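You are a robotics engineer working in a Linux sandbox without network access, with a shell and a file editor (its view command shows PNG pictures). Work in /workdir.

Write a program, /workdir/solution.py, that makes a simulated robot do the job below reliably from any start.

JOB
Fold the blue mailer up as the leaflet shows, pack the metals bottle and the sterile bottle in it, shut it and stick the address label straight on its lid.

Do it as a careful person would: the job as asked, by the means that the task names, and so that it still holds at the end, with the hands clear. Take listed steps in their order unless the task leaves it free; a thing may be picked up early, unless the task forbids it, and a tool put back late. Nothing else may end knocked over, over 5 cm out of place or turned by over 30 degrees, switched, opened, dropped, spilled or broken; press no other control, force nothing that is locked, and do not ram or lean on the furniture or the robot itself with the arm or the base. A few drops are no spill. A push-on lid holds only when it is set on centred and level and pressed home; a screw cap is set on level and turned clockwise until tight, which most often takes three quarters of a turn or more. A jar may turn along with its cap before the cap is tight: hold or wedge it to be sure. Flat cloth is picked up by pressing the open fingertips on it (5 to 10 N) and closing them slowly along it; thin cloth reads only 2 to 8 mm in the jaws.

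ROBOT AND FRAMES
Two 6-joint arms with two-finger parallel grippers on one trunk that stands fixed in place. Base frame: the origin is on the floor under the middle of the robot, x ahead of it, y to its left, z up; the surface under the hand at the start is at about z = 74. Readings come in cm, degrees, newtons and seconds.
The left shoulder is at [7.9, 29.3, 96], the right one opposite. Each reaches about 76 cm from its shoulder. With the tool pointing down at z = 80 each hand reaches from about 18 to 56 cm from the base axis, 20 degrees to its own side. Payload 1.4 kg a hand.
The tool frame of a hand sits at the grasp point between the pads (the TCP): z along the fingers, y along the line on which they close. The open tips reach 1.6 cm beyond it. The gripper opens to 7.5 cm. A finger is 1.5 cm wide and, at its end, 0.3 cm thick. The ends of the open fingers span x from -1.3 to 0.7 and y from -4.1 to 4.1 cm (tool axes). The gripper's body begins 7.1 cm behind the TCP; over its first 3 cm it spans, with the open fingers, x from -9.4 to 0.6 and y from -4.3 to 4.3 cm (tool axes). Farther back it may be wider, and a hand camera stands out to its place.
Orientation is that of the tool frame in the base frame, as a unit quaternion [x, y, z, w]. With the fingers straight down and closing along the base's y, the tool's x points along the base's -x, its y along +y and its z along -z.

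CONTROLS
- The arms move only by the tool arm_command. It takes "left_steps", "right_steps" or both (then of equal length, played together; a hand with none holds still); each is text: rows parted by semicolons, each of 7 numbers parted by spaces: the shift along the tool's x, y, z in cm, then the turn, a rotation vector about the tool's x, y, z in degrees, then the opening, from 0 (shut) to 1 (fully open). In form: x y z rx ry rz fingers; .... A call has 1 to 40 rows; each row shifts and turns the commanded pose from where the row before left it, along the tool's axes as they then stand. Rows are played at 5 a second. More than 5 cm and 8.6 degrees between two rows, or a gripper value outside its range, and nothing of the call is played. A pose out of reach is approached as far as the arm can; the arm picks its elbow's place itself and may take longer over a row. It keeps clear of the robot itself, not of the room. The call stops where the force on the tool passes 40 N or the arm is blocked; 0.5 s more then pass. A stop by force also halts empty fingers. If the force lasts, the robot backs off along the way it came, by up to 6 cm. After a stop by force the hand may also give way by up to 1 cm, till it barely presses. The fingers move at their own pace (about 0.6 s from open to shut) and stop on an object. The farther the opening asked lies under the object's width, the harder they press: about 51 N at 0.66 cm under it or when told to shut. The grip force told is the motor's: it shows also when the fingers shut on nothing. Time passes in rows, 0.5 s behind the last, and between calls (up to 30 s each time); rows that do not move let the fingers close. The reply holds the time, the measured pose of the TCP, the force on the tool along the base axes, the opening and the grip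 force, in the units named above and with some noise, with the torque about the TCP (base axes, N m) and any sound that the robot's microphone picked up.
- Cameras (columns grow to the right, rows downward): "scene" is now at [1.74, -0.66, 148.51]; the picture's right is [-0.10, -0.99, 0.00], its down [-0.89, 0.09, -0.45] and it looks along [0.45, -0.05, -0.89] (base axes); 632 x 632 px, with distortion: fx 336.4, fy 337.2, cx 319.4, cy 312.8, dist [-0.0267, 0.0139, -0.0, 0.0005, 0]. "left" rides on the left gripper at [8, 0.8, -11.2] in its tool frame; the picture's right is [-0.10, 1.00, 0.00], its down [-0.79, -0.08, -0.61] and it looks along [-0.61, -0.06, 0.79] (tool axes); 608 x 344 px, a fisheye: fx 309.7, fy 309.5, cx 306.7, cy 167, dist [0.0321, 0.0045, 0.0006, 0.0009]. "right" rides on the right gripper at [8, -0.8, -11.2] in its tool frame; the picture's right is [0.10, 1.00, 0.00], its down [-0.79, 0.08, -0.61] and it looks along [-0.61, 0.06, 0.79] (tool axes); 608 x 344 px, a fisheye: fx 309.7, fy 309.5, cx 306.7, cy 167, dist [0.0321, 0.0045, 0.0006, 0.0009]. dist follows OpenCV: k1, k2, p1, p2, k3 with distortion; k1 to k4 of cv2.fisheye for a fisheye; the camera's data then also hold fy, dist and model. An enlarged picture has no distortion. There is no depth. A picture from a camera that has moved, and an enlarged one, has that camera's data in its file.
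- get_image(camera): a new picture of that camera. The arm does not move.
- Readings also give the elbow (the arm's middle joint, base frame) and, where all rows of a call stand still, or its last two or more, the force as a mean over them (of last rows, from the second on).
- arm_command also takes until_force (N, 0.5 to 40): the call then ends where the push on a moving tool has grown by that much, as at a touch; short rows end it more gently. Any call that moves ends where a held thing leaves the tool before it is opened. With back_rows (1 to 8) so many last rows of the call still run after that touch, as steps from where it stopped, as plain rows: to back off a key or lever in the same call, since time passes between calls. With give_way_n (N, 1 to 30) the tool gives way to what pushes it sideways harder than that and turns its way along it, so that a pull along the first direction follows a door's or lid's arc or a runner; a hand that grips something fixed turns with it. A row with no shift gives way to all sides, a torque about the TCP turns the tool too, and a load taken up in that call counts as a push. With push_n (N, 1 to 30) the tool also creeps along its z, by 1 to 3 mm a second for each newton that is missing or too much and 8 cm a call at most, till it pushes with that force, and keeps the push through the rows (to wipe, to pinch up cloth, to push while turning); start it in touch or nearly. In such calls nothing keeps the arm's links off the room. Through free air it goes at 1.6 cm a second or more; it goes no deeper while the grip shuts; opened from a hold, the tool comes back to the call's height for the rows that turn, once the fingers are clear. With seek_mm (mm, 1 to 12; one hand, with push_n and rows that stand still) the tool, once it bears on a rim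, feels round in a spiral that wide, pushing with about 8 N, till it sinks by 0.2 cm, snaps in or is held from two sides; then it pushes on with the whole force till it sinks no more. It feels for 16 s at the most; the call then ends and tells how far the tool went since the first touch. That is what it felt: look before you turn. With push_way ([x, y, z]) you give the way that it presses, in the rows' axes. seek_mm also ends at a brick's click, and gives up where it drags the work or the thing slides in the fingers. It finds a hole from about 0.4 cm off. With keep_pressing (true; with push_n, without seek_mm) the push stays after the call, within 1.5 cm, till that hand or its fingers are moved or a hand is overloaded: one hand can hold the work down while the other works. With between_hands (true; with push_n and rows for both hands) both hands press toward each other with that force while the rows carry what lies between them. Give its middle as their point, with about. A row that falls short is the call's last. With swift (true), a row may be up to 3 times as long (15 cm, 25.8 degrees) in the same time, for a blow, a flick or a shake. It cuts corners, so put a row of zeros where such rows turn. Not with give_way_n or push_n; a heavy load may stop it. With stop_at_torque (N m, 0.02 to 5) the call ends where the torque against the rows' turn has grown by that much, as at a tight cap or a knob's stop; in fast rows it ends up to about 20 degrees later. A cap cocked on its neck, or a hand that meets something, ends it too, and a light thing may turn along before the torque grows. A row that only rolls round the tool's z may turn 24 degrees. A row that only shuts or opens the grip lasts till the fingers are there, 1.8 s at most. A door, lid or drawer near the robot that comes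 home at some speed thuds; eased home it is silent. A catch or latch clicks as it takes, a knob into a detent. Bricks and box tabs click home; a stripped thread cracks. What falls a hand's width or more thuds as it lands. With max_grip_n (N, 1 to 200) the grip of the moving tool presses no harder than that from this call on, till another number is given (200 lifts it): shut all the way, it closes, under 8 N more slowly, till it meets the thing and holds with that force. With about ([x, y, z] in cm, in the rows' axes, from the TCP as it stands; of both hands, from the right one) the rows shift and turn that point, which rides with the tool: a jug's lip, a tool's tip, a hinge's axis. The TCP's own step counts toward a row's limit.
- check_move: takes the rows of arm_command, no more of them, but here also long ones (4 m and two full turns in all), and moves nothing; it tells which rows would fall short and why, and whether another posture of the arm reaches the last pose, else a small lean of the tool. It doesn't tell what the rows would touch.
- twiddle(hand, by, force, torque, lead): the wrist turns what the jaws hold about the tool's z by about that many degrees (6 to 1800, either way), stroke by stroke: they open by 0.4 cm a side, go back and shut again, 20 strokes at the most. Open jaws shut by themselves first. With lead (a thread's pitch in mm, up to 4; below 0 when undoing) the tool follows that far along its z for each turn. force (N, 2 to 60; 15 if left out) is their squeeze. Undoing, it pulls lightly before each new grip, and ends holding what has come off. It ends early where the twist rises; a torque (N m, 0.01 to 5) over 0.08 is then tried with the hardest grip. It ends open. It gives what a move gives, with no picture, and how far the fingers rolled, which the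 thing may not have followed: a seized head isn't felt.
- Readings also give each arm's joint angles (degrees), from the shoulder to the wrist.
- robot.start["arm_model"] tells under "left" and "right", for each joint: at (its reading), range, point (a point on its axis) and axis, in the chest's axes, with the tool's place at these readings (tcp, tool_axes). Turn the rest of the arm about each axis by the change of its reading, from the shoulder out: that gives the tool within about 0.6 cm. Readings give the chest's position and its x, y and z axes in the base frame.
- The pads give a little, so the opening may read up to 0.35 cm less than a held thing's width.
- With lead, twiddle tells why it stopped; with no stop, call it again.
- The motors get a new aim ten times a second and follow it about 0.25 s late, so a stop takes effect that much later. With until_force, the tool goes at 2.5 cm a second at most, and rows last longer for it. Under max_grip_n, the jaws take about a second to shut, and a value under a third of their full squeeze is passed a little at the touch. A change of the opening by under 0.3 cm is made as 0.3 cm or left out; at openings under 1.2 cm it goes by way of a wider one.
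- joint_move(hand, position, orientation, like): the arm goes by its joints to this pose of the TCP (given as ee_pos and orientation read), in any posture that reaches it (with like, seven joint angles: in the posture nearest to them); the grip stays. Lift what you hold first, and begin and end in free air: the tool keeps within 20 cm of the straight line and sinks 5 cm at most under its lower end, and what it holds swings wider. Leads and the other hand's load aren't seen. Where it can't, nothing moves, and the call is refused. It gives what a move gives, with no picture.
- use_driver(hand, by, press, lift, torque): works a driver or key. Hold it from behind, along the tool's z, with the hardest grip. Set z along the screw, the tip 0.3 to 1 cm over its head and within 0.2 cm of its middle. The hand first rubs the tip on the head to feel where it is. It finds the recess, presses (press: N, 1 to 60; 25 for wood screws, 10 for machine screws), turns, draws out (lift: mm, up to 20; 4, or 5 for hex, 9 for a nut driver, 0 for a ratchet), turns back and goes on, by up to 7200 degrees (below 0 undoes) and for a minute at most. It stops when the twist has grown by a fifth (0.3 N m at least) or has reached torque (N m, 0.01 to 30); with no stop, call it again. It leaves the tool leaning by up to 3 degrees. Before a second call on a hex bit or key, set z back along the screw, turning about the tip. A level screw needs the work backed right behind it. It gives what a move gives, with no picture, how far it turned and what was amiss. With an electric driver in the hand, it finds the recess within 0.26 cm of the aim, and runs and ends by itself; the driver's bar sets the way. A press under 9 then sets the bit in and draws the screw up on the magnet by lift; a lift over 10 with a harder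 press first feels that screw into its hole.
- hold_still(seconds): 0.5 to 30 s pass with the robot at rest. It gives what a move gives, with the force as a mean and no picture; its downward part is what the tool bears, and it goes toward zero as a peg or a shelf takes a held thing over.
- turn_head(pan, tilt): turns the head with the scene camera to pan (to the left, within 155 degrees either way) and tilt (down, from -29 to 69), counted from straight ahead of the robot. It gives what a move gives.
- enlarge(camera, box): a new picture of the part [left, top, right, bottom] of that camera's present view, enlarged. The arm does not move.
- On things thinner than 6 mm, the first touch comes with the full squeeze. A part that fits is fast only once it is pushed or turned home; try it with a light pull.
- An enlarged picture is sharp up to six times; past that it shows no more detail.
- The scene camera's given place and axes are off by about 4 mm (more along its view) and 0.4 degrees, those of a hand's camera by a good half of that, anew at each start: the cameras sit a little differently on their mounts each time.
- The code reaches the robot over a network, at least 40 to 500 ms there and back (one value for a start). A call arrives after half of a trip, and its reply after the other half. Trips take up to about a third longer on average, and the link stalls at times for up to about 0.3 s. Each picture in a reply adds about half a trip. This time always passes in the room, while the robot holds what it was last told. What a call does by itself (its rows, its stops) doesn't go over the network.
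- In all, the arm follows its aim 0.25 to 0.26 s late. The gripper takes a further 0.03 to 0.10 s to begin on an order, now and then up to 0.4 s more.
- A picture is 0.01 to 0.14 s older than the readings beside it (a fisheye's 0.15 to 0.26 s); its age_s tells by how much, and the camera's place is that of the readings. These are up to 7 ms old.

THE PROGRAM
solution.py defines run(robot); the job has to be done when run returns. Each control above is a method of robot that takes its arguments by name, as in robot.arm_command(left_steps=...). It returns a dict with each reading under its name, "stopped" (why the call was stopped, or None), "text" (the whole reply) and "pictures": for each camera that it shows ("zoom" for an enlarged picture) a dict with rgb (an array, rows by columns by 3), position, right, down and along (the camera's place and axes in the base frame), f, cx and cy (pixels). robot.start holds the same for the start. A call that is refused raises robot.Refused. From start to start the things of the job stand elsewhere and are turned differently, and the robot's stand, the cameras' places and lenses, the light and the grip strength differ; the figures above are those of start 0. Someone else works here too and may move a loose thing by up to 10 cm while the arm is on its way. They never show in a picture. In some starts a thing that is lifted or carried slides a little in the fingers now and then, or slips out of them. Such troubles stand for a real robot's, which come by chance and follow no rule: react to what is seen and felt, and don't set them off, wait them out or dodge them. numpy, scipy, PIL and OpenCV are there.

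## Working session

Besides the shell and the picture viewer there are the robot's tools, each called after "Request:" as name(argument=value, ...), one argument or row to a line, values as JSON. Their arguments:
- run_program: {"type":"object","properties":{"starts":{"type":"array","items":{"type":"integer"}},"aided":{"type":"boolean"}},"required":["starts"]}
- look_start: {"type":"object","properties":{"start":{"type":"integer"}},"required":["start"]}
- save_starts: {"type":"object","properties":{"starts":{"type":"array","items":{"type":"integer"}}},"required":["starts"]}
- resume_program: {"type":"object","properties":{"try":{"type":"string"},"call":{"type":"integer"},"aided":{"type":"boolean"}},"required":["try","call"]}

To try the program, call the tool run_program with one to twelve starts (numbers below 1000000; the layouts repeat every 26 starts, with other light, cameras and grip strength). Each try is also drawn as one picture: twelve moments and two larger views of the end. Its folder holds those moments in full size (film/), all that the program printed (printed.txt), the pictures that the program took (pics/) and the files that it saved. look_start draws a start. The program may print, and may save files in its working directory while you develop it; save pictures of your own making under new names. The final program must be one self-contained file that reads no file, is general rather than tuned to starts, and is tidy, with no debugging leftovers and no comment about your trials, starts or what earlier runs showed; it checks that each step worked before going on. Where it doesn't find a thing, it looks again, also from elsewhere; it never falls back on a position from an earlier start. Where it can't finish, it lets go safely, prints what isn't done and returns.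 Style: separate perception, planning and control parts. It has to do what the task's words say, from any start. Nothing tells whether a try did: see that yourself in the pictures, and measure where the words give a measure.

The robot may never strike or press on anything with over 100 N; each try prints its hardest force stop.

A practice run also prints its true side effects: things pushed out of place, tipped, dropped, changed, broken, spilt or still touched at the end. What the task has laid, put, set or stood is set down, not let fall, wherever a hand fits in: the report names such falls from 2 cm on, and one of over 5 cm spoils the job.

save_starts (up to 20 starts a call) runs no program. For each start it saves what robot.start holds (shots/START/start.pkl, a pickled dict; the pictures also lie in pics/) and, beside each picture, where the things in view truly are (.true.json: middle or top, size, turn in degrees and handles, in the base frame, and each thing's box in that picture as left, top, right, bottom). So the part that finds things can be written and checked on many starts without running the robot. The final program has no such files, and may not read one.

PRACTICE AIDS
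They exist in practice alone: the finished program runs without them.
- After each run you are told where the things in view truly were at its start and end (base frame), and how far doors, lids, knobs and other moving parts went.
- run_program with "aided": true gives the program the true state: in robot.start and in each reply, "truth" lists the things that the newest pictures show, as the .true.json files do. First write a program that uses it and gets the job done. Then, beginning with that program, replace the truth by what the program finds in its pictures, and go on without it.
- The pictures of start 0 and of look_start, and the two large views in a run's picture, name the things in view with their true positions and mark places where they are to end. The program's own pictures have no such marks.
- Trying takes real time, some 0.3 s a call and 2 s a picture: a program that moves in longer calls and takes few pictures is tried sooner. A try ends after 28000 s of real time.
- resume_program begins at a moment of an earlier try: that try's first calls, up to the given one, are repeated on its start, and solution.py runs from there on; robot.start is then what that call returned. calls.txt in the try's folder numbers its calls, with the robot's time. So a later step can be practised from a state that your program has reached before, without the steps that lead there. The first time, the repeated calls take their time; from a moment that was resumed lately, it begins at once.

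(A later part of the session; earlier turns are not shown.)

```bash
cd /workdir && ls && ls p exp | head -100 && wc -l p/*.py dev.py && cat b.sh && cat p/10_geometry.py
```

```text
D.pkl
__pycache__
b.sh
cal.txt
calres.pkl
chk.py
dev.py
exp
geo.py
lay.py
mont.py
near.py
off.py
p
p_old
pics
rect.py
runs
self.pkl
sheet.py
shots
solution.py
src
start0
t1.py
t10.py
t11.py
t12.py
t13.py
t14.py
t15.py
t16.py
t17.py
t18.py
t19.py
t2.py
t20.py
t21.py
t22.py
t3.py
t4.py
t5.py
t6.py
t7.py
t8.py
t9.py
v
exp:
e1.py
e10.py
e11.py
e12.py
e13.py
e2.py
e3.py
e4.py
e5.py
e6.py
e7.py
e8.py
e9.py
f1.py
f2.py
f3.py
f4.py
f5.py
g0.py
g1.py
g2.py
g3.py
g4.py
g5.py
g6.py
g7.py
g8.py
h1.py
i1.py
i2.py
i3.py
j1.py
k1.py
k2.py
l0.py
l1.py
l2.py
l3.py
m1.py

p:
10_geometry.py
20_perception.py
30_planning.py
40_control.py
50_job.py
   378 p/10_geometry.py
   450 p/20_perception.py
   678 p/30_planning.py
   235 p/40_control.py
   235 p/50_job.py
    95 dev.py
  2071 total
#!/bin/bash
cat p/[0-9]*.py dev.py "$@" > solution.py; python3 -m py_compile solution.py; date
"""Folds a roll-end mailer, packs two bottles in it, shuts it and labels it.

The file has five parts: geometry and models, perception, planning, control, and the job itself.
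Lengths are in cm, angles in degrees and forces in N. Places on the mailer are (u, v, w): u runs along the
base to its right end, v from the front wall to the lid, and w upward.
"""
import dataclasses
import functools
import itertools

import cv2
import numpy as np
from scipy.ndimage import map_coordinates
from scipy.optimize import least_squares
from scipy.spatial.distance import cdist
from scipy.spatial.transform import Rotation

# ======================================================================================================
# Geometry and models
# ======================================================================================================

X, Y, Z = np.eye(3)
TABLE = 74.0
HANDS = ('left', 'right')
SIDE = {'left': -1, 'right': 1}
OTHER = {'left': 'right', 'right': 'left'}
TIP = 1.6
JAW = 7.5


class Trouble(Exception):
    """A step did not work."""


def unit(v):
    v = np.asarray(v, float)
    return v / np.linalg.norm(v)


def sin(degrees):
    return np.sin(np.radians(degrees))


def cos(degrees):
    return np.cos(np.radians(degrees))


def wrap(degrees, period=360.0):
    return (degrees + period / 2) % period - period / 2


def rot(axis, degrees):
    x, y, z = unit(axis)
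    k = np.array([[0, -z, y], [z, 0, -x], [-y, x, 0]])
    return np.eye(3) + sin(degrees) * k + (1 - cos(degrees)) * k @ k


def turn_of(rotvec):
    return Rotation.from_rotvec(np.radians(rotvec)).as_matrix()


def rotvec_of(matrix):
    return np.degrees(Rotation.from_matrix(matrix).as_rotvec())


def angle_about(axis, a, b):
    """The signed angle that turns a to b, seen along the axis."""
    return np.degrees(np.arctan2(axis @ np.cross(a, b), a @ b - (a @ axis) * (b @ axis)))


def attitude(hand, inward=0.0, forward=0.0, roll=0.0):
    """Tool axes in (u, v, w), mirrored for the two hands.

    With all angles zero the fingers point down, the jaws close along u and the camera faces the robot. Roll
    turns the camera to the hand's outer side; then the fingers swing toward the middle and toward the lid.
    """
    side = SIDE[hand]
    down = np.column_stack([-Y, -X, -Z])
    return rot(X, forward) @ rot(Y, side * inward) @ rot(Z, side * roll) @ down


def _mirrored(half):
    return half + [(-u, v) for u, v in half[::-1]]


def _panel_table():
    """Name -> (parent, a point of the crease, the flat direction away from the crease, outline)."""
    notch = [(-1.1, -10.3), (-.75, -9.5), (0, -9.2), (.75, -9.5), (1.1, -10.3)]
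    tuck = [(8.35, 20.64), (8.35, 22.9), (8.15, 23.8), (7.7, 24.5), (7.0, 24.95), (6.1, 25.1)]
    table = {
        'base': (None, (0, 0), (0, 0), _mirrored([(9.58, -5.3), (9.58, 5.3)])),
        'front': ('base', (0, -5.3), (0, -1), notch + _mirrored([(9.4, -10.3), (9.4, -5.3)])),
        'back': ('base', (0, 5.3), (0, 1), _mirrored([(9.4, 5.3), (9.4, 10.3)])),
        'lid': ('back', (0, 10.3), (0, 1), _mirrored([(8.78, 10.3), (8.78, 20.64)])),
        'tuck': ('lid', (0, 20.64), (0, 1), _mirrored(tuck)),
    }
    ear = [(9.35, 5.45), (13.9, 5.45), (14.3, 5.9), (14.3, 8.6), (11.8, 10.05), (9.35, 10.15)]
    wing = [(8.76, 10.4), (10, 10.85), (11.5, 12.4), (12.95, 14.9), (12.95, 18.7), (8.76, 20.2)]
    for hand, s in SIDE.items():
        parts = {
            'front ear': ('front', 9.35, [(u, -v) for u, v in ear]),
            'back ear': ('back', 9.35, ear),
            'outer': ('base', 9.58, [(9.58, -5.4), (14.58, -5.4), (14.58, 5.4), (9.58, 5.4)]),
            'top': (hand + ' outer', 14.58, [(14.58, -5.1), (15.06, -5.1), (15.06, 5.1), (14.58, 5.1)]),
            'inner': (hand + ' top', 15.06, [(15.06, -5.1), (19.97, -4.8), (19.97, 4.8), (15.06, 5.1)]),
            'wing': ('lid', 8.76, wing),
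        }
        for name, (parent, crease, outline) in parts.items():
            table[hand + ' ' + name] = (parent, (s * crease, 0), (s, 0), [(s * u, v) for u, v in outline])
    return table


def _scatter(outline, step=1.0):
    """Points all over a flat outline."""
    corners = np.array(outline, np.float32)
    inside = [point for point in itertools.product(*map(np.arange, corners.min(0) + step / 2, corners.max(0), (step, step)))
              if cv2.pointPolygonTest(corners, tuple(map(float, point)), False) > 0]
    rim = [np.linspace(a, b, int(np.linalg.norm(b - a) / step) + 2) for a, b in zip(corners, np.roll(corners, -1, 0))]
    return np.vstack(rim + inside)


def _flat_picture():
    picture = np.full((800, 900), -1, np.int16)
    for number, panel in enumerate(PANELS.values()):
        cv2.fillPoly(picture, [np.round((np.array(panel[3]) + (22, 12)) * 20).astype(np.int32)], number)
    return picture


def panel_at(flat_points):
    """The number of the panel at each point (u, v) of the flat blank; -1 where there is no card."""
    column, row = np.clip(np.round((flat_points + (22, 12)) * 20), 0, (899, 799)).astype(int).T
    return FLAT_PICTURE[row, column]


def lineage(name):
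    """A panel and those by which it hangs on the base."""
    return [] if name is None else [name] + lineage(PANELS[name][0])


PANELS = _panel_table()
FLAT_PICTURE = _flat_picture()
SCATTER = {name: _scatter(panel[3]) for name, panel in PANELS.items()}
CARD = 0.16
BOTTLE = 3.4
FEEDER_TOP = 7.5
LID_TOP = 5.1
LABEL_PLACE = 2.0
FACING = -90.0


def grid(*ranges):
    return np.array(list(itertools.product(*ranges)), float)


class Frame:
    """The place and heading of a thing on the table; places in it are (u, v, w), with w counted from the table."""

    def __init__(self, x, y, yaw):
        self.origin = np.array([x, y, TABLE])
        self.yaw = yaw
        self.axes = rot(Z, yaw)

    @property
    def pose(self):
        return np.array([*self.origin[:2], self.yaw])

    def way(self, *direction):
        return self.axes @ np.array(direction, float)

    def world(self, place):
        return self.origin + np.asarray(place, float) @ self.axes.T

    def local(self, point):
        return (np.asarray(point, float) - self.origin) @ self.axes

    def aim(self, place, axes, gap=None, push=(0, 0, 0)):
        return Aim(self.world(place), self.axes @ axes, gap, self.way(*push))

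    def balls(self, places, radius):
        """Balls (x, y, z, radius) round places of the frame."""
        return np.c_[self.world(places), np.full(len(places), radius)]


class Mailer(Frame):
    """The place and heading of the mailer's base, and the angle of each crease (0 is flat)."""

    def __init__(self, x, y, yaw, angles=None):
        super().__init__(x, y, yaw)
        self.angles = dict.fromkeys(PANELS, 0.0) | (angles or {})
        self._frames = {}

    def folded(self, angles):
        return Mailer(*self.pose, self.angles | angles)

    def moved(self, x, y, yaw):
        return Mailer(x, y, yaw, self.angles)

    def frame(self, name):
        """Rotation and shift that take flat (u, v, 0) points of a panel's middle plane to folded (u, v, w)."""
        parent, crease, away, _ = PANELS[name]
        if parent is None:
            return np.eye(3), Z * CARD / 2
        if name not in self._frames:
            turn, shift = self.frame(parent)
            fold = rot((away[1], -away[0], 0), self.angles[name])
            pivot = np.array([*crease, 0.0])
            self._frames[name] = turn @ fold, shift + turn @ (pivot - fold @ pivot)
        return self._frames[name]

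    def on(self, name, u, v, inside=0.0):
        """Where the flat point (u, v) of a panel is, as (u, v, w); inside shifts it along the inner normal."""
        turn, shift = self.frame(name)
        return turn @ np.array([u, v, inside]) + shift

    def normal(self, name):
        return self.frame(name)[0][:, 2]

    def placed(self, name, flat_points):
        """Where flat points of a panel are in the base frame."""
        turn, shift = self.frame(name)
        return self.world(np.asarray(flat_points) @ turn[:, :2].T + shift)

    def outline(self, name):
        return self.placed(name, PANELS[name][3])

    def first_hit(self, eye, points):
        """At which part of its length each ray from the eye to a point first meets card."""
        eye, rays = self.local(eye), (points - eye) @ self.axes
        first = np.full(len(points), np.inf)
        for number, name in enumerate(PANELS):
            turn, shift = self.frame(name)
            start, ways = (eye - shift) @ turn, rays @ turn
            parts = -start[2] / (ways[:, 2] + 1e-12)
            hit = (panel_at(start[:2] + parts[:, None] * ways[:, :2]) == number) & (parts > 0)
            first = np.where(hit, np.minimum(first, parts), first)
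        return first

    def cloud(self):
        return np.vstack([self.placed(name, points) for name, points in SCATTER.items()])


class Chain:
    """Kinematics of one arm, from the arm model that the robot gives."""

    USED = [0, 1, 3, 4, 5, 6]

    def __init__(self, start, hand):
        model = start['arm_model'][hand]
        chest, origin = np.array(start['chest axes']).T, np.array(start['chest position'])
        self.q0 = np.array(model['at'])[self.USED]
        self.limits = np.array(model['range'])[self.USED]
        self.points = np.array(model['point'])[self.USED] @ chest.T + origin
        self.axes = np.array([unit(chest @ axis) for axis in np.array(model['axis'])[self.USED]])
        self.p0 = chest @ np.array(model['tcp']) + origin
        self.r0 = Rotation.from_matrix(chest @ np.array(model['tool_axes']).T).as_matrix()
        self.skew = np.array([np.cross(np.eye(3), axis) for axis in self.axes])
        self.skew2 = self.skew @ self.skew
        wrist = self.points[5] + self.axes[5] * ((self.points[4] - self.points[5]) @ self.axes[5])
        self.wrist = self.r0.T @ (wrist - self.p0)

    def links(self, q):
        """The TCP, the tool's axes, and a point and the axis of each joint."""
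        a = np.radians(q - self.q0)[:, None, None]
        turns = np.eye(3) + np.sin(a) * self.skew + (1 - np.cos(a)) * self.skew2
        r, t, points, axes = np.eye(3), np.zeros(3), np.empty((6, 3)), np.empty((6, 3))
        for i in range(6):
            points[i], axes[i] = r @ self.points[i] + t, r @ self.axes[i]
            r = r @ turns[i]
            t = points[i] - r @ self.points[i]
        return r @ self.p0 + t, r @ self.r0, points, axes

    def pose(self, q):
        return self.links(q)[:2]

    def jacobian(self, q):
        p, r, points, axes = self.links(q)
        return p, r, np.vstack([np.cross(axes, p - points).T, axes.T])

    def closed_form(self, p, r):
        """Elbow-up joint angles for a pose, and how many degrees they keep from the nearest limit."""
        pts, ax = self.points, self.axes
        wrist0 = self.p0 + self.r0 @ self.wrist
        wrist = p + r @ self.wrist
        d = np.zeros(6)
        d[0] = angle_about(ax[0], wrist0 - pts[0], wrist - pts[0])
        back = rot(ax[0], -d[0])
        wrist, r = pts[0] + back @ (wrist - pts[0]), back @ r
        link0, link = wrist0 - pts[3], unit(r[:, 2] - ax[1] * (r[:, 2] @ ax[1]))
        pitch = angle_about(ax[1], link0, link)
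        reach = wrist - link * np.linalg.norm(link0) - pts[1]
        upper, fore = pts[2] - pts[1], pts[3] - pts[2]
        a, b = np.linalg.norm(upper), np.linalg.norm(fore)
        bend = (reach @ reach - a * a - b * b) / (2 * a * b)
        bend0 = angle_about(ax[1], upper, fore)
        elbow = np.copysign(np.degrees(np.arccos(np.clip(bend, -1, 1))), bend0) - bend0
        d[1] = angle_about(ax[1], upper + rot(ax[1], elbow) @ fore, reach)
        d[2] = elbow * np.sign(ax[2] @ ax[1])
        d[3] = wrap(pitch - d[1] - elbow) * np.sign(ax[3] @ ax[1])
        r = rot(ax[1], -pitch) @ r
        d[4] = angle_about(ax[4], self.r0[:, 2], r[:, 2])
        d[5] = angle_about(ax[5], self.r0[:, 0], rot(ax[4], -d[4]) @ r[:, 0])
        middle = self.limits.mean(1)
        q = middle + wrap(self.q0 + d - middle)
        spare = np.minimum(q - self.limits[:, 0], self.limits[:, 1] - q).min()
        return q, min(spare, (0.95 - bend) * 100)

    def load(self, q):
        """Roughly the torque (N m) that the arm's weight puts on each joint."""
        p, r, points, axes = self.links(q)
        masses = [(1, 1.4, points[1:3].mean(0)), (2, 1.0, points[2:4].mean(0)), (3, .45, points[4]),
                  (4, .4, points[5]), (5, .7, p + r @ np.array([-4, 0, -9.0]))]
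        torque = np.zeros(6)
        for joint, mass, centre in masses:
            arms = (centre - points[:joint + 1]) / 100
            torque[:joint + 1] += 9.81 * mass * (arms[:, 0] * axes[:joint + 1, 1] - arms[:, 1] * axes[:joint + 1, 0])
        return torque

    def solve(self, p, r, q):
        """Joint angles near q for a pose, and the distance that is left."""
        weight = np.array([1, 1, 1, 15, 15, 15.0])
        for _ in range(30):
            at, axes, jac = self.jacobian(q)
            error = np.r_[p - at, np.radians(rotvec_of(r @ axes.T))] * weight
            if np.abs(error).max() < 2e-3:
                break
            jac = jac * weight[:, None]
            step = np.degrees(np.linalg.solve(jac.T @ jac + 0.05 * np.eye(6), jac.T @ error))
            q = np.clip(q + step * min(1, 25 / np.abs(step).max()), *self.limits.T)
        return q, np.linalg.norm(error)


class Errors:
    """How an arm's true joint angles and camera mount differ from what is read.

    The 27 values are, for each joint, an offset, a give under load and half the backlash; then a shift and a
    turn of the camera on its mount; and last a shift of the whole arm.
    """

    USUAL = np.r_[np.zeros(6), 0, .13, .2, .5, .8, 0, -.15, -.08, -.03, -.05, -.03, -.08, np.zeros(9)]
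    USUAL_LOAD = np.array([0, 11, 5.4, .5, 0, 0])
    SPREAD = np.r_[.7, .8, 1.2, 3, 2, 2.5, 1e-3, .015, .025, .15, .15, 1e-3, [.03] * 6, [.2] * 3, [.25] * 3, 1.5, 1.5, .8]

    def __init__(self, values=USUAL):
        self.values = np.array(values, float)
        self.offset, self.give, self.backlash, mount = self.values[:24].reshape(4, 6)
        self.shift, self.turn, self.base = mount[:3], turn_of(mount[3:]), self.values[24:]

    def slack(self, load, sense):
        return self.offset + self.give * (load - self.USUAL_LOAD) + self.backlash * sense


class Aim:
    """A place for the point midway between the fingertips, with the tool's axes and the jaws' gap.

    The tool is to exert the force push and, about that point, the torque twist (N cm).
    """

    def __init__(self, tip, axes, gap=None, push=(0, 0, 0), twist=(0, 0, 0)):
        self.tip, self.axes, self.gap = np.asarray(tip, float), axes, gap
        self.push, self.twist = np.asarray(push, float), np.asarray(twist, float)

    @property
    def tcp(self):
        return self.tip - TIP * self.axes[:, 2]

    def but(self, shift=(0, 0, 0), gap=None, push=(0, 0, 0)):
        """This aim, shifted, and with no force unless one is given."""
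        return Aim(self.tip + shift, self.axes, self.gap if gap is None else gap, push)

    def with_gap(self, gap):
        return Aim(self.tip, self.axes, gap, self.push, self.twist)

    def toward(self, other, part):
        def mix(name):
            return getattr(self, name) * (1 - part) + getattr(other, name) * part

        axes = self.axes @ turn_of(part * rotvec_of(self.axes.T @ other.axes))
        return Aim(mix('tip'), axes, mix('gap'), mix('push'), mix('twist'))
```

```bash
cd /workdir && cat p/20_perception.py
```

```text
# ======================================================================================================
# Perception
# ======================================================================================================

class View:
    """A picture and the camera that took it."""

    BLUE = 0.21

    def __init__(self, picture, mount_error=np.zeros(6)):
        self.rgb = picture['rgb']
        self.focal = np.array([picture['f'], picture.get('fy', picture['f'])])
        self.centre = np.array([picture['cx'], picture['cy']])
        self.model, self.dist = picture.get('model'), picture.get('dist')
        axes = np.column_stack([picture['right'], picture['down'], picture['along']])
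        self.given = np.array(picture['position'], float), Rotation.from_matrix(axes).as_matrix()
        self.pose = self.corrected(mount_error)
        self.smooth = cv2.GaussianBlur(self.rgb.astype(np.float32), (0, 0), 1.0)
        red, _, blue = self.smooth.transpose(2, 0, 1)
        self.blueness = (blue - red) / (blue + red + 12)
        self.brightness = self.smooth.mean(2)

    def corrected(self, error):
        """The camera's pose after a shift and a turn along its own axes."""
        position, axes = self.given
        return position + axes @ error[:3], axes @ turn_of(error[3:])

    def project(self, points, pose=None):
        position, axes = pose or self.pose
        local = (np.asarray(points, float) - position) @ axes
        across, depth, k = local[..., :2], local[..., 2:], self.dist
        if self.model == 'fisheye':
            radius = np.linalg.norm(across, axis=-1, keepdims=True) + 1e-9
            angle = np.arctan2(radius, depth)
            flat = across / radius * angle * np.polyval([*k[3::-1], 1], angle ** 2)
        else:
            flat = across / np.maximum(depth, 1e-3)
            if self.model:
                square = np.minimum((flat ** 2).sum(-1, keepdims=True), 4)
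                tangential = np.array([k[3], k[2]])
                flat = (flat * (np.polyval([k[4], k[1], k[0], 1], square) + 2 * (flat @ tangential)[..., None])
                        + tangential * square)
        return flat * self.focal + self.centre

    @staticmethod
    def sample(image, pixels, outside=np.nan):
        return map_coordinates(image, [pixels[..., 1], pixels[..., 0]], order=1, cval=outside)

    def from_above(self, corner, size, step, height=TABLE):
        """The picture on a level plane, indexed by x and y, and the point that each of its pixels shows."""
        x, y = np.meshgrid(*(corner[i] + np.arange(0, size[i], step) for i in (0, 1)), indexing='ij')
        points = np.dstack([x, y, np.full_like(x, height)])
        return cv2.remap(self.smooth, self.project(points).astype(np.float32), None, cv2.INTER_LINEAR), points


class Rim:
    """The points on the mailer's outlines that a camera sees, and the way out of the card at each."""

    STEP = 0.5

    def __init__(self, view, mailer, pose=None, names=PANELS):
        self.view, self.pose = view, pose or view.pose
        parts = [(name, *self._outline(name)) for name in names]
        self.names = np.concatenate([[name] * len(flat) for name, flat, _, _ in parts])
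        self.flat, along, self.cut = (np.concatenate([part[i] for part in parts]) for i in (1, 2, 3))
        points = self.points(mailer)
        pixels = view.project(points, self.pose)
        tangent = view.project(self.points(mailer, self.flat + 0.05 * along), self.pose) - pixels
        self.length = np.linalg.norm(tangent, axis=1) + 1e-9
        normal = tangent[:, ::-1] * (1, -1) / self.length[:, None]
        beyond = self.points(mailer, self.flat + 0.3 * along[:, ::-1] * (1, -1))
        self.normal = normal * np.sign(((view.project(beyond, self.pose) - pixels) * normal).sum(1))[:, None]
        self.length /= np.median(self.length)
        self.pixels = pixels
        inside = np.all((pixels > 3) & (pixels < np.array(view.rgb.shape[1::-1]) - 4), axis=1)
        nearer = mailer.first_hit(self.pose[0], points) < 1 - 0.25 / np.linalg.norm(points - self.pose[0], axis=1)
        self.on_silhouette = np.isinf(mailer.first_hit(self.pose[0], beyond))
        self.keep(inside & ~nearer & (self.length > 0.25))

    @staticmethod
    @functools.cache
    def _outline(name):
        """Points round a flat panel, anticlockwise, with the outline's direction and whether it is a cut edge."""
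        corners = np.array(PANELS[name][3], float)
        corners = corners[::int(np.sign(cv2.contourArea(corners.astype(np.float32), oriented=True)))]
        points, along = [], []
        for a, b in zip(corners, np.roll(corners, -1, 0)):
            count = int(np.linalg.norm(b - a) / Rim.STEP)
            points += [a + (b - a) * (i + 0.5) / count for i in range(count)]
            along += [unit(b - a)] * count
        points, along = np.array(points).reshape(-1, 2), np.array(along).reshape(-1, 2)
        neighbour = panel_at(points + 0.12 * along[:, ::-1] * (1, -1))
        joined = [i for i, other in enumerate(PANELS) if name == PANELS[other][0] or other == PANELS[name][0]]
        return points, along, ~np.isin(neighbour, joined)

    def keep(self, chosen):
        for field in ('names', 'flat', 'cut', 'length', 'normal', 'pixels', 'on_silhouette'):
            setattr(self, field, getattr(self, field)[chosen])

    def points(self, mailer, flat=None):
        """The points in the base frame, each on that face of the card which is turned to the camera."""
        flat = self.flat if flat is None else flat
        points = np.empty((len(flat), 3))
        for name in set(self.names):
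            own = self.names == name
            normal = mailer.axes @ mailer.normal(name)
            points[own] = mailer.placed(name, flat[own])
            points[own] += normal * CARD / 2 * np.sign(normal @ (self.pose[0] - points[own][0]))
        return points

    def match_silhouette(self, reach):
        """Keeps the points of the silhouette near which the blue ends in the picture, and notes where."""
        self.keep(self.on_silhouette)
        offsets = np.arange(-reach - 3, reach + 3.01, 0.5)
        lines = self.pixels[:, None] + self.normal[:, None] * offsets[:, None]
        blue, bright = (View.sample(image, lines) for image in (self.view.blueness, self.view.brightness))
        fall = np.nan_to_num(blue[:, 4:-8] - blue[:, 8:-4])
        rows, best = np.arange(len(lines)), np.clip(fall.argmax(1), 1, fall.shape[1] - 2)
        before, peak, after = (fall[rows, best + i] for i in (-1, 0, 1))
        fraction = np.clip((before - after) / np.minimum(2 * (before - 2 * peak + after), -1e-6), -1, 1)
        self.pixels = self.pixels + self.normal * (offsets[best + 6] + fraction / 2)[:, None]
        found = ((peak > 0.08) & (blue[rows, best] > View.BLUE) & (blue[rows, best + 12] < View.BLUE)
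                 & (bright[rows, best + 12] > bright[rows, best]))
        self.keep(found)
        return found.mean() if len(found) else 0.0

    def misfit(self, points, pose):
        """How many pixels each point lies outside its match."""
        return ((self.view.project(points, pose) - self.pixels) * self.normal).sum(1)


def robust(misfits, scale=1.0):
    """Residuals whose squares grow only slowly for outliers."""
    return np.sign(misfits) * np.sqrt(np.log1p((misfits / scale) ** 2))


class MailerFinder:
    """Fits the mailer's place and its crease angles to one picture of the head camera."""

    def __init__(self, view):
        self.view = view
        self.shrink = 1.0
        self.blue = self.mask = None
        logs = np.log(view.smooth + 8)
        self.gradient = [np.dstack([cv2.Sobel(logs, -1, *order, scale=1 / 8) for order in ((1, 0), (0, 1))])]

    def _prepare(self, mailer, cell, anywhere=False):
        """Makes a small picture of the blue patches at the mailer, with pixels of about that many cm."""
        distance = np.linalg.norm(mailer.origin - self.view.pose[0])
        self.shrink = min(1.0, distance / self.view.focal[0] / cell)
        blue = cv2.morphologyEx((self.view.blueness > View.BLUE).astype(np.uint8), cv2.MORPH_OPEN, np.ones((3, 3)))
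        outlines, _ = cv2.findContours(cv2.morphologyEx(blue, cv2.MORPH_CLOSE, np.ones((5, 5))), cv2.RETR_EXTERNAL,
                                       cv2.CHAIN_APPROX_SIMPLE)
        drawn = cv2.convexHull(self.view.project(mailer.cloud()).astype(np.int32))
        patches = [line for line in outlines if cv2.contourArea(line) > 15 * (self.view.focal[0] / distance) ** 2
                   and (anywhere or cv2.intersectConvexConvex(drawn, cv2.convexHull(line))[0] > cv2.contourArea(line) / 4)]
        blue = cv2.drawContours(0 * blue, patches, -1, 1, -1)
        self.blue = cv2.resize(blue.astype(np.float32), None, fx=self.shrink, fy=self.shrink, interpolation=cv2.INTER_AREA)

    def silhouette(self, mailer):
        picture = np.zeros(self.blue.shape, np.uint8)
        for name in PANELS:
            corners = (self.view.project(mailer.outline(name)) + 0.5) * self.shrink - 0.5
            cv2.fillPoly(picture, [np.round(corners * 16).astype(np.int32)], 1, shift=4)
        return picture.astype(np.float32)

    def overlap(self, mailer):
        drawn = self.silhouette(mailer)
        return np.minimum(drawn, self.blue).sum() / max(1.0, np.maximum(drawn, self.blue).sum())

    def _shifted_onto_blue(self, mailer, reach):
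        pad = int(reach * self.shrink * self.view.focal[0] / np.linalg.norm(mailer.origin - self.view.pose[0])) + 1
        fits = cv2.matchTemplate(np.pad(self.blue, pad), self.silhouette(mailer), cv2.TM_CCORR)
        shift = (np.array(cv2.minMaxLoc(fits)[3]) - pad) / self.shrink
        pixels = self.view.project(mailer.origin + np.array([0 * X, X, Y]))
        move = np.linalg.solve((pixels[1:] - pixels[0]).T, shift)
        return mailer.moved(*(mailer.origin[:2] + move), mailer.yaw)

    def search(self, guess, reach, turn):
        """The place within that reach and turn of a guess where the mailer covers the blue best."""
        self._prepare(guess, 0.6, anywhere=True)
        turned = [guess.moved(*guess.origin[:2], guess.yaw + change) for change in np.arange(-turn, turn + 1, 6)]
        found = [self._shifted_onto_blue(self._shifted_onto_blue(mailer, reach), 3) for mailer in turned]
        return max(found, key=self.overlap)

    def _edge_support(self, mailer, names):
        """How well the cut edges of some panels lie on edges of the picture, in cm of length."""
        rim = Rim(self.view, mailer, names=names)
        rim.keep(rim.cut)
        spots = rim.pixels[:, None] + rim.normal[:, None] * np.arange(-2, 2.1)[:, None]
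        columns, rows = np.round(spots).astype(int).transpose(2, 0, 1)
        gradient = self.gradient[0][rows, columns].reshape(*rows.shape, 2, 3)
        across = np.linalg.norm(np.einsum('nkic,ni->nkc', gradient, rim.normal), axis=2)
        strength = across ** 3 / ((gradient ** 2).sum((2, 3)) + 1e-9)
        return ((np.clip(strength.max(1, initial=0) / 0.06, 0, 1) - 0.4) * np.minimum(rim.length, 1)).sum() * Rim.STEP

    def scan(self, mailer, name, angles):
        """The mailer with that one of the angles at a crease which explains the picture best."""
        carried = [other for other in PANELS if name in lineage(other)]
        area = (np.linalg.norm(mailer.origin - self.view.pose[0]) / self.view.focal[0] / self.shrink) ** 2

        def worth(state):
            wrong = np.abs(self.silhouette(state) - self.blue).sum() * area
            return self._edge_support(state, carried) - wrong - abs(state.angles[name] - mailer.angles[name]) / 100

        return max((mailer.folded({name: angle}) for angle in angles), key=worth)

    def refine(self, mailer, spreads, reaches=(8, 4, 3)):
        """Moves the silhouette onto the picture's; spreads tells which creases may turn, and about how far."""
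        names, first = list(spreads), mailer
        spread = np.array([5, 5, 20, *spreads.values()], float)

        def state(values):
            return Mailer(*(first.origin[:2] + values[:2]), first.yaw + values[2],
                          first.angles | {name: first.angles[name] + change for name, change in zip(names, values[3:])})

        values = np.zeros(len(spread))
        for reach in reaches:
            rim = Rim(self.view, state(values))
            rim.match_silhouette(reach)
            values = least_squares(lambda v: np.r_[robust(rim.misfit(rim.points(state(v)), None), reach / 3), v / spread],
                                   values, x_scale=spread, max_nfev=6).x
        return state(values)

    def fit(self, guess, ranges):
        """The mailer as the picture shows it, and how well it fits; ranges gives the angles that creases may have."""
        def scanned(mailer, step):
            self._prepare(mailer, 0.2)
            for name, (low, high) in ranges.items():
                mailer = self.scan(mailer, name, np.r_[mailer.angles[name], np.arange(low, high + 1, step)])
            return mailer

        spreads = {name: 3.0 for name, angle in guess.angles.items() if angle} | dict.fromkeys(ranges, 8.0)
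        self._prepare(guess, 0.2)
        mailer = self.refine(scanned(guess, 6), spreads)
        if self.overlap(mailer) < 0.95:
            moved = self.refine(scanned(self.search(guess, 14, 60), 6), spreads)
            mailer = max(mailer, moved, key=self.overlap)
        mailer = self.refine(scanned(mailer, 3), spreads)
        return mailer, self.overlap(mailer)


class Sighting:
    """A hand camera's picture of the flat blank, with the state of the arm that held the camera."""

    def __init__(self, view, arm):
        self.view, self.hand, self.chain = view, arm.hand, arm.chain
        self.q, self.sense, self.load = arm.q.copy(), arm.sense.copy(), arm.chain.load(arm.q)
        (tcp, axes), (position, camera) = arm.reading, view.given
        self.mount = (position - tcp) @ axes, axes.T @ camera
        self.rim = None

    def camera(self, errors):
        tcp, axes = self.chain.pose(self.q + errors.slack(self.load, self.sense))
        return tcp + errors.base + axes @ (self.mount[0] + errors.shift), axes @ errors.turn @ self.mount[1]

    def match(self, blank, errors):
        """Finds the blank's outline in the picture; tells whether that worked."""
        position, axes = self.camera(errors)

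        def pose(change):
            return position + change[:3], axes @ turn_of(change[3:])

        rim = Rim(self.view, blank, (position, axes))
        rim.keep(rim.on_silhouette)
        if len(rim.names) < 40:
            return False
        points = rim.points(blank)
        blue = cv2.GaussianBlur((self.view.blueness > View.BLUE).astype(np.float32), (0, 0), 4)

        def contrast(change):
            pixels = self.view.project(points, pose(change))
            return np.nansum(View.sample(blue, pixels - 6 * rim.normal) - View.sample(blue, pixels + 6 * rim.normal))

        change = max((np.array([0, 0, 0, *turn]) for turn in itertools.product(range(-9, 10), range(-9, 10), (-5, 0, 5))),
                     key=contrast)
        for reach in (16, 10, 6, 3):
            rim = Rim(self.view, blank, pose(change))
            share = rim.match_silhouette(reach)
            points = rim.points(blank)
            change = least_squares(lambda c: np.r_[robust(rim.misfit(points, pose(c)), reach / 4), c / (1, 1, 1, 6, 6, 6)],
                                   change).x
        self.rim = rim
        return len(points) >= 40 and share > 0.45 and np.median(np.abs(rim.misfit(points, pose(change)))) < 0.7


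def fit_arm(blank, sightings):
    """The arm's errors that fit its pictures of the flat blank best, and each picture's misfit in pixels."""
    points = [sighting.rim.points(blank) for sighting in sightings]

    def misfits(values):
        errors = Errors(values)
        return [sighting.rim.misfit(seen, sighting.camera(errors)) for sighting, seen in zip(sightings, points)]

    values = Errors.USUAL
    for scale in (20.0, 5.0, 1.5):
        values = least_squares(lambda v: np.r_[robust(np.concatenate(misfits(v)), scale) / 3, (v - Errors.USUAL) / Errors.SPREAD],
                               values, x_scale=Errors.SPREAD, max_nfev=10).x
    return Errors(values), [np.median(np.abs(misfit)) for misfit in misfits(values)]


def fit_head(view, blank):
    """The head camera's error on its mount, as the known shape of the flat blank shows it."""
    spread = np.array([.35, .35, .6, .35, .35, .35, 2, 2, 3])
    rim = Rim(view, blank)
    rim.match_silhouette(5)
    places = blank.local(rim.points(blank))

    def misfit(values):
        mailer = blank.moved(*(np.r_[blank.origin[:2], blank.yaw] + values[6:]))
        return np.r_[robust(rim.misfit(mailer.world(places), view.corrected(values[:6])), 1.5) / 3, values / spread]

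    return least_squares(misfit, np.zeros(9), x_scale=spread).x[:6]


def table_edge(view):
    """How far ahead the table's near edge is: coming from the table, the first line on which the colour changes."""
    picture, points = view.from_above((13, -40), (35, 80), 0.25)
    colour = np.log(picture + 8)
    bare = (colour[..., 2] - colour[..., 0] < View.BLUE) & (picture.min(2) > 0)
    change = np.abs(colour[3:] - colour[:-3]).max(2)
    change = np.array([np.percentile(line[seen], 35) if seen.any() else 0 for line, seen in zip(change, bare[3:] & bare[:-3])])
    farthest = np.flatnonzero(change > min(0.06, change.max() / 2)).max()
    row = max(range(max(0, farthest - 4), farthest + 1), key=lambda i: change[i])
    return points[row + 1, 0, 0]


def table_colour(view):
    """The logarithm of the bare table's colour."""
    picture = view.from_above((38, -50), (24, 100), 1)[0].reshape(-1, 3)
    picture = picture[picture[:, 2] < 1.4 * picture[:, 0]]
    return np.log(np.median(picture[picture[:, 1] > 0.7 * np.percentile(picture[:, 1], 70)], axis=0) + 8)


def leaflet_foot(view):
    """Points on the table along the lower edge of the leaflet, a white board with blue figures that leans back."""
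    picture, points = view.from_above((48, -35), (62, 95), 0.4)
    red, green, blue = (np.log(picture + 8) - table_colour(view)).transpose(2, 0, 1)
    white = ((red - green > 0.025) & (red + 4 * (red - green) > 0.22)).astype(np.uint8)
    white = cv2.morphologyEx(cv2.morphologyEx(white, cv2.MORPH_CLOSE, np.ones((3, 3))), cv2.MORPH_OPEN, np.ones((3, 3)))
    board = np.zeros_like(white)
    for outline in cv2.findContours(white, cv2.RETR_EXTERNAL, cv2.CHAIN_APPROX_SIMPLE)[0]:
        patch = cv2.drawContours(0 * white, [outline], -1, 1, -1)
        if patch[blue - red > 0.4].sum() > 30:
            board |= patch
    feet = [points[column.argmax(), i] for i, column in enumerate(board.T) if i % 5 == 0 and column.any()]
    return np.reshape(feet, (-1, 3))


def outline_marks(image, weight, half_width, ends, height, margins):
    """Marks for a level rectangle that is higher in an image than what lies round it."""
    marks = []
    for margin, sign in itertools.product(margins, (1, -1)):
        us = np.linspace(0.4 - half_width, half_width - 0.4, int(3 * half_width))
        vs = np.linspace(ends[0] + 0.4, ends[1] - 0.4, int(1.5 * (ends[1] - ends[0])))
        inset = sign * margin
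        points = np.vstack([grid((inset - half_width, half_width - inset), vs, [height]),
                            grid(us, (ends[0] + inset, ends[1] - inset), [height])])
        marks.append((image, sign * weight / len(margins), points))
    return marks


def fit_marks(view, marks, guess, reach, turn):
    """The frame near a guess in which marks fit a picture best, and how well they do.

    Each mark is an image, a weight and places in the frame; it scores the image's mean over these places.
    """
    def worth(poses):
        turns, origins = np.exp(1j * np.radians(poses[:, 2:])), poses[:, :2] @ [[1], [1j]]
        total = 0
        for image, weight, places in marks:
            flat = origins + turns * (places[:, :2] @ [1, 1j])
            points = np.dstack([flat.real, flat.imag, np.broadcast_to(TABLE + places[:, 2], flat.shape)])
            total += weight * View.sample(image, view.project(points), 0).mean(1)
        return total

    shifts, turns = np.arange(-reach, reach + 0.01, 0.5), np.arange(-turn, turn + 0.01, 10)
    poses = guess.pose + grid(shifts, shifts, turns)
    for size in (0.5, 0.2, 0.08):
        poses = poses[worth(poses).argmax()] + grid(*[np.linspace(-size, size, 7)] * 3) * (1, 1, 20)
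    worths = worth(poses)
    return Frame(*poses[worths.argmax()]), worths.max()


def tint(picture, channel):
    """How much one colour channel stands out over the other two, from 0 to 1."""
    colour = np.log(picture + 8)
    return np.clip((colour[..., channel] - np.delete(colour, channel, -1).max(-1) - 0.08) / 0.15, 0, 1)


CAP_CHANNEL = {'metals bottle': 0, 'sterile bottle': 1}


def spot_bottle(view, name):
    """Roughly where a bottle is, by the colour of its cap; None if that is not seen."""
    picture, points = view.from_above((14, -60), (66, 120), 0.3, TABLE + 2.5)
    strength = cv2.GaussianBlur(tint(picture, CAP_CHANNEL[name]), (0, 0), 3)
    return Frame(*points.reshape(-1, 3)[strength.argmax(), :2], 0) if strength.max() > 0.25 else None


def fit_bottle(view, name, guess, reach=4.0, turn=180):
    """The frame of a lying bottle, with v toward its cap; None if the picture doesn't show it there."""
    colour, bright = tint(view.smooth, CAP_CHANNEL[name]), np.log(view.brightness + 8)
    marks = [(colour, 1.0, grid((-.8, 0, .8), (2.5, 2.9, 3.3), [2.8])),
             (colour, 0.6, grid((-1.1, -.4, .4, 1.1), (.6, 1.1), [BOTTLE])),
             (colour, -1.5, grid((-1.3, 0, 1.3), (-3, -2, -1, 0), [BOTTLE])),
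             (colour, -0.5, grid((-1.9, 1.9), (.5, 1.2, 2.9), [BOTTLE])),
             *outline_marks(bright, 1.5, 1.6, (-3.45, 1.55), BOTTLE, (0.2, 0.45))]
    frame, worth = fit_marks(view, marks, guess, reach, turn)
    return frame if worth > 0.9 else None


def spot_labels(view, edge):
    """Roughly where the label may be, likeliest first: white patches that jut out over the edge of a dark block."""
    picture, points = view.from_above((edge, -65), (60, 130), 0.5, TABLE + FEEDER_TOP)
    red, _, blue = (np.log(picture + 8) - table_colour(view)).transpose(2, 0, 1).astype(np.float32)
    light = np.clip(red, -0.3, 0.2)
    dark = np.clip(-red, 0, 0.5) * (blue - red < 0.4) * (picture.min(2) > 0)
    around = grid(*[np.arange(-12, 12.1, 0.5)] * 2)

    def mean(image, part):
        return cv2.filter2D(image, -1, (part / part.sum()).reshape(49, 49), borderType=cv2.BORDER_CONSTANT)

    def worth(yaw):
        u, v = (around @ rot(Z, yaw)[:2, :2]).T
        beside = (abs(u) > 3.4) & (abs(u) < 5.5) & (v > -0.5) & (v < 4)
        feeder = [mean(dark, part) for part in (beside & (u > 0), beside & (u < 0), (abs(u) < 5.5) & (v > 4.6) & (v < 9.5))]
        return np.min(feeder, axis=0) + mean(light, (abs(u) < 2.6) & (abs(v) < 3.8))

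    yaws = np.arange(0, 360, 10)
    worths = np.array([worth(yaw) for yaw in yaws])
    while worths.max() > 0.25:
        turn, *cell = np.unravel_index(worths.argmax(), worths.shape)
        yield Frame(*points[tuple(cell)][:2], yaws[turn])
        worths[:, np.linalg.norm(points - points[tuple(cell)], axis=2) < 8] = 0


def fit_label(view, guess, height, slope=0.0, reach=2.0, turn=20):
    """The frame of the label near a guess; None if the picture doesn't show it there.

    The label may slope down along its v; then its upper end is taken as hidden by the hand that holds it.
    """
    light = np.log(view.smooth[..., 0] + 8)
    marks = [(image, weight, places[places[:, 1] > (-1.5 if slope else -5)] @ rot(X, slope) + height * Z)
             for image, weight, places in outline_marks(light, 1, 2.8, (-4, 4), 0, (0.06, 0.15, 0.4))]
    frame, _ = fit_marks(view, marks, guess, reach, turn)
    inside, outside = (View.sample(light, view.project(frame.world(places)), 0) for _, _, places in marks[2:4])
    return frame if np.mean(inside - outside > 0.1) > 0.8 else None
```

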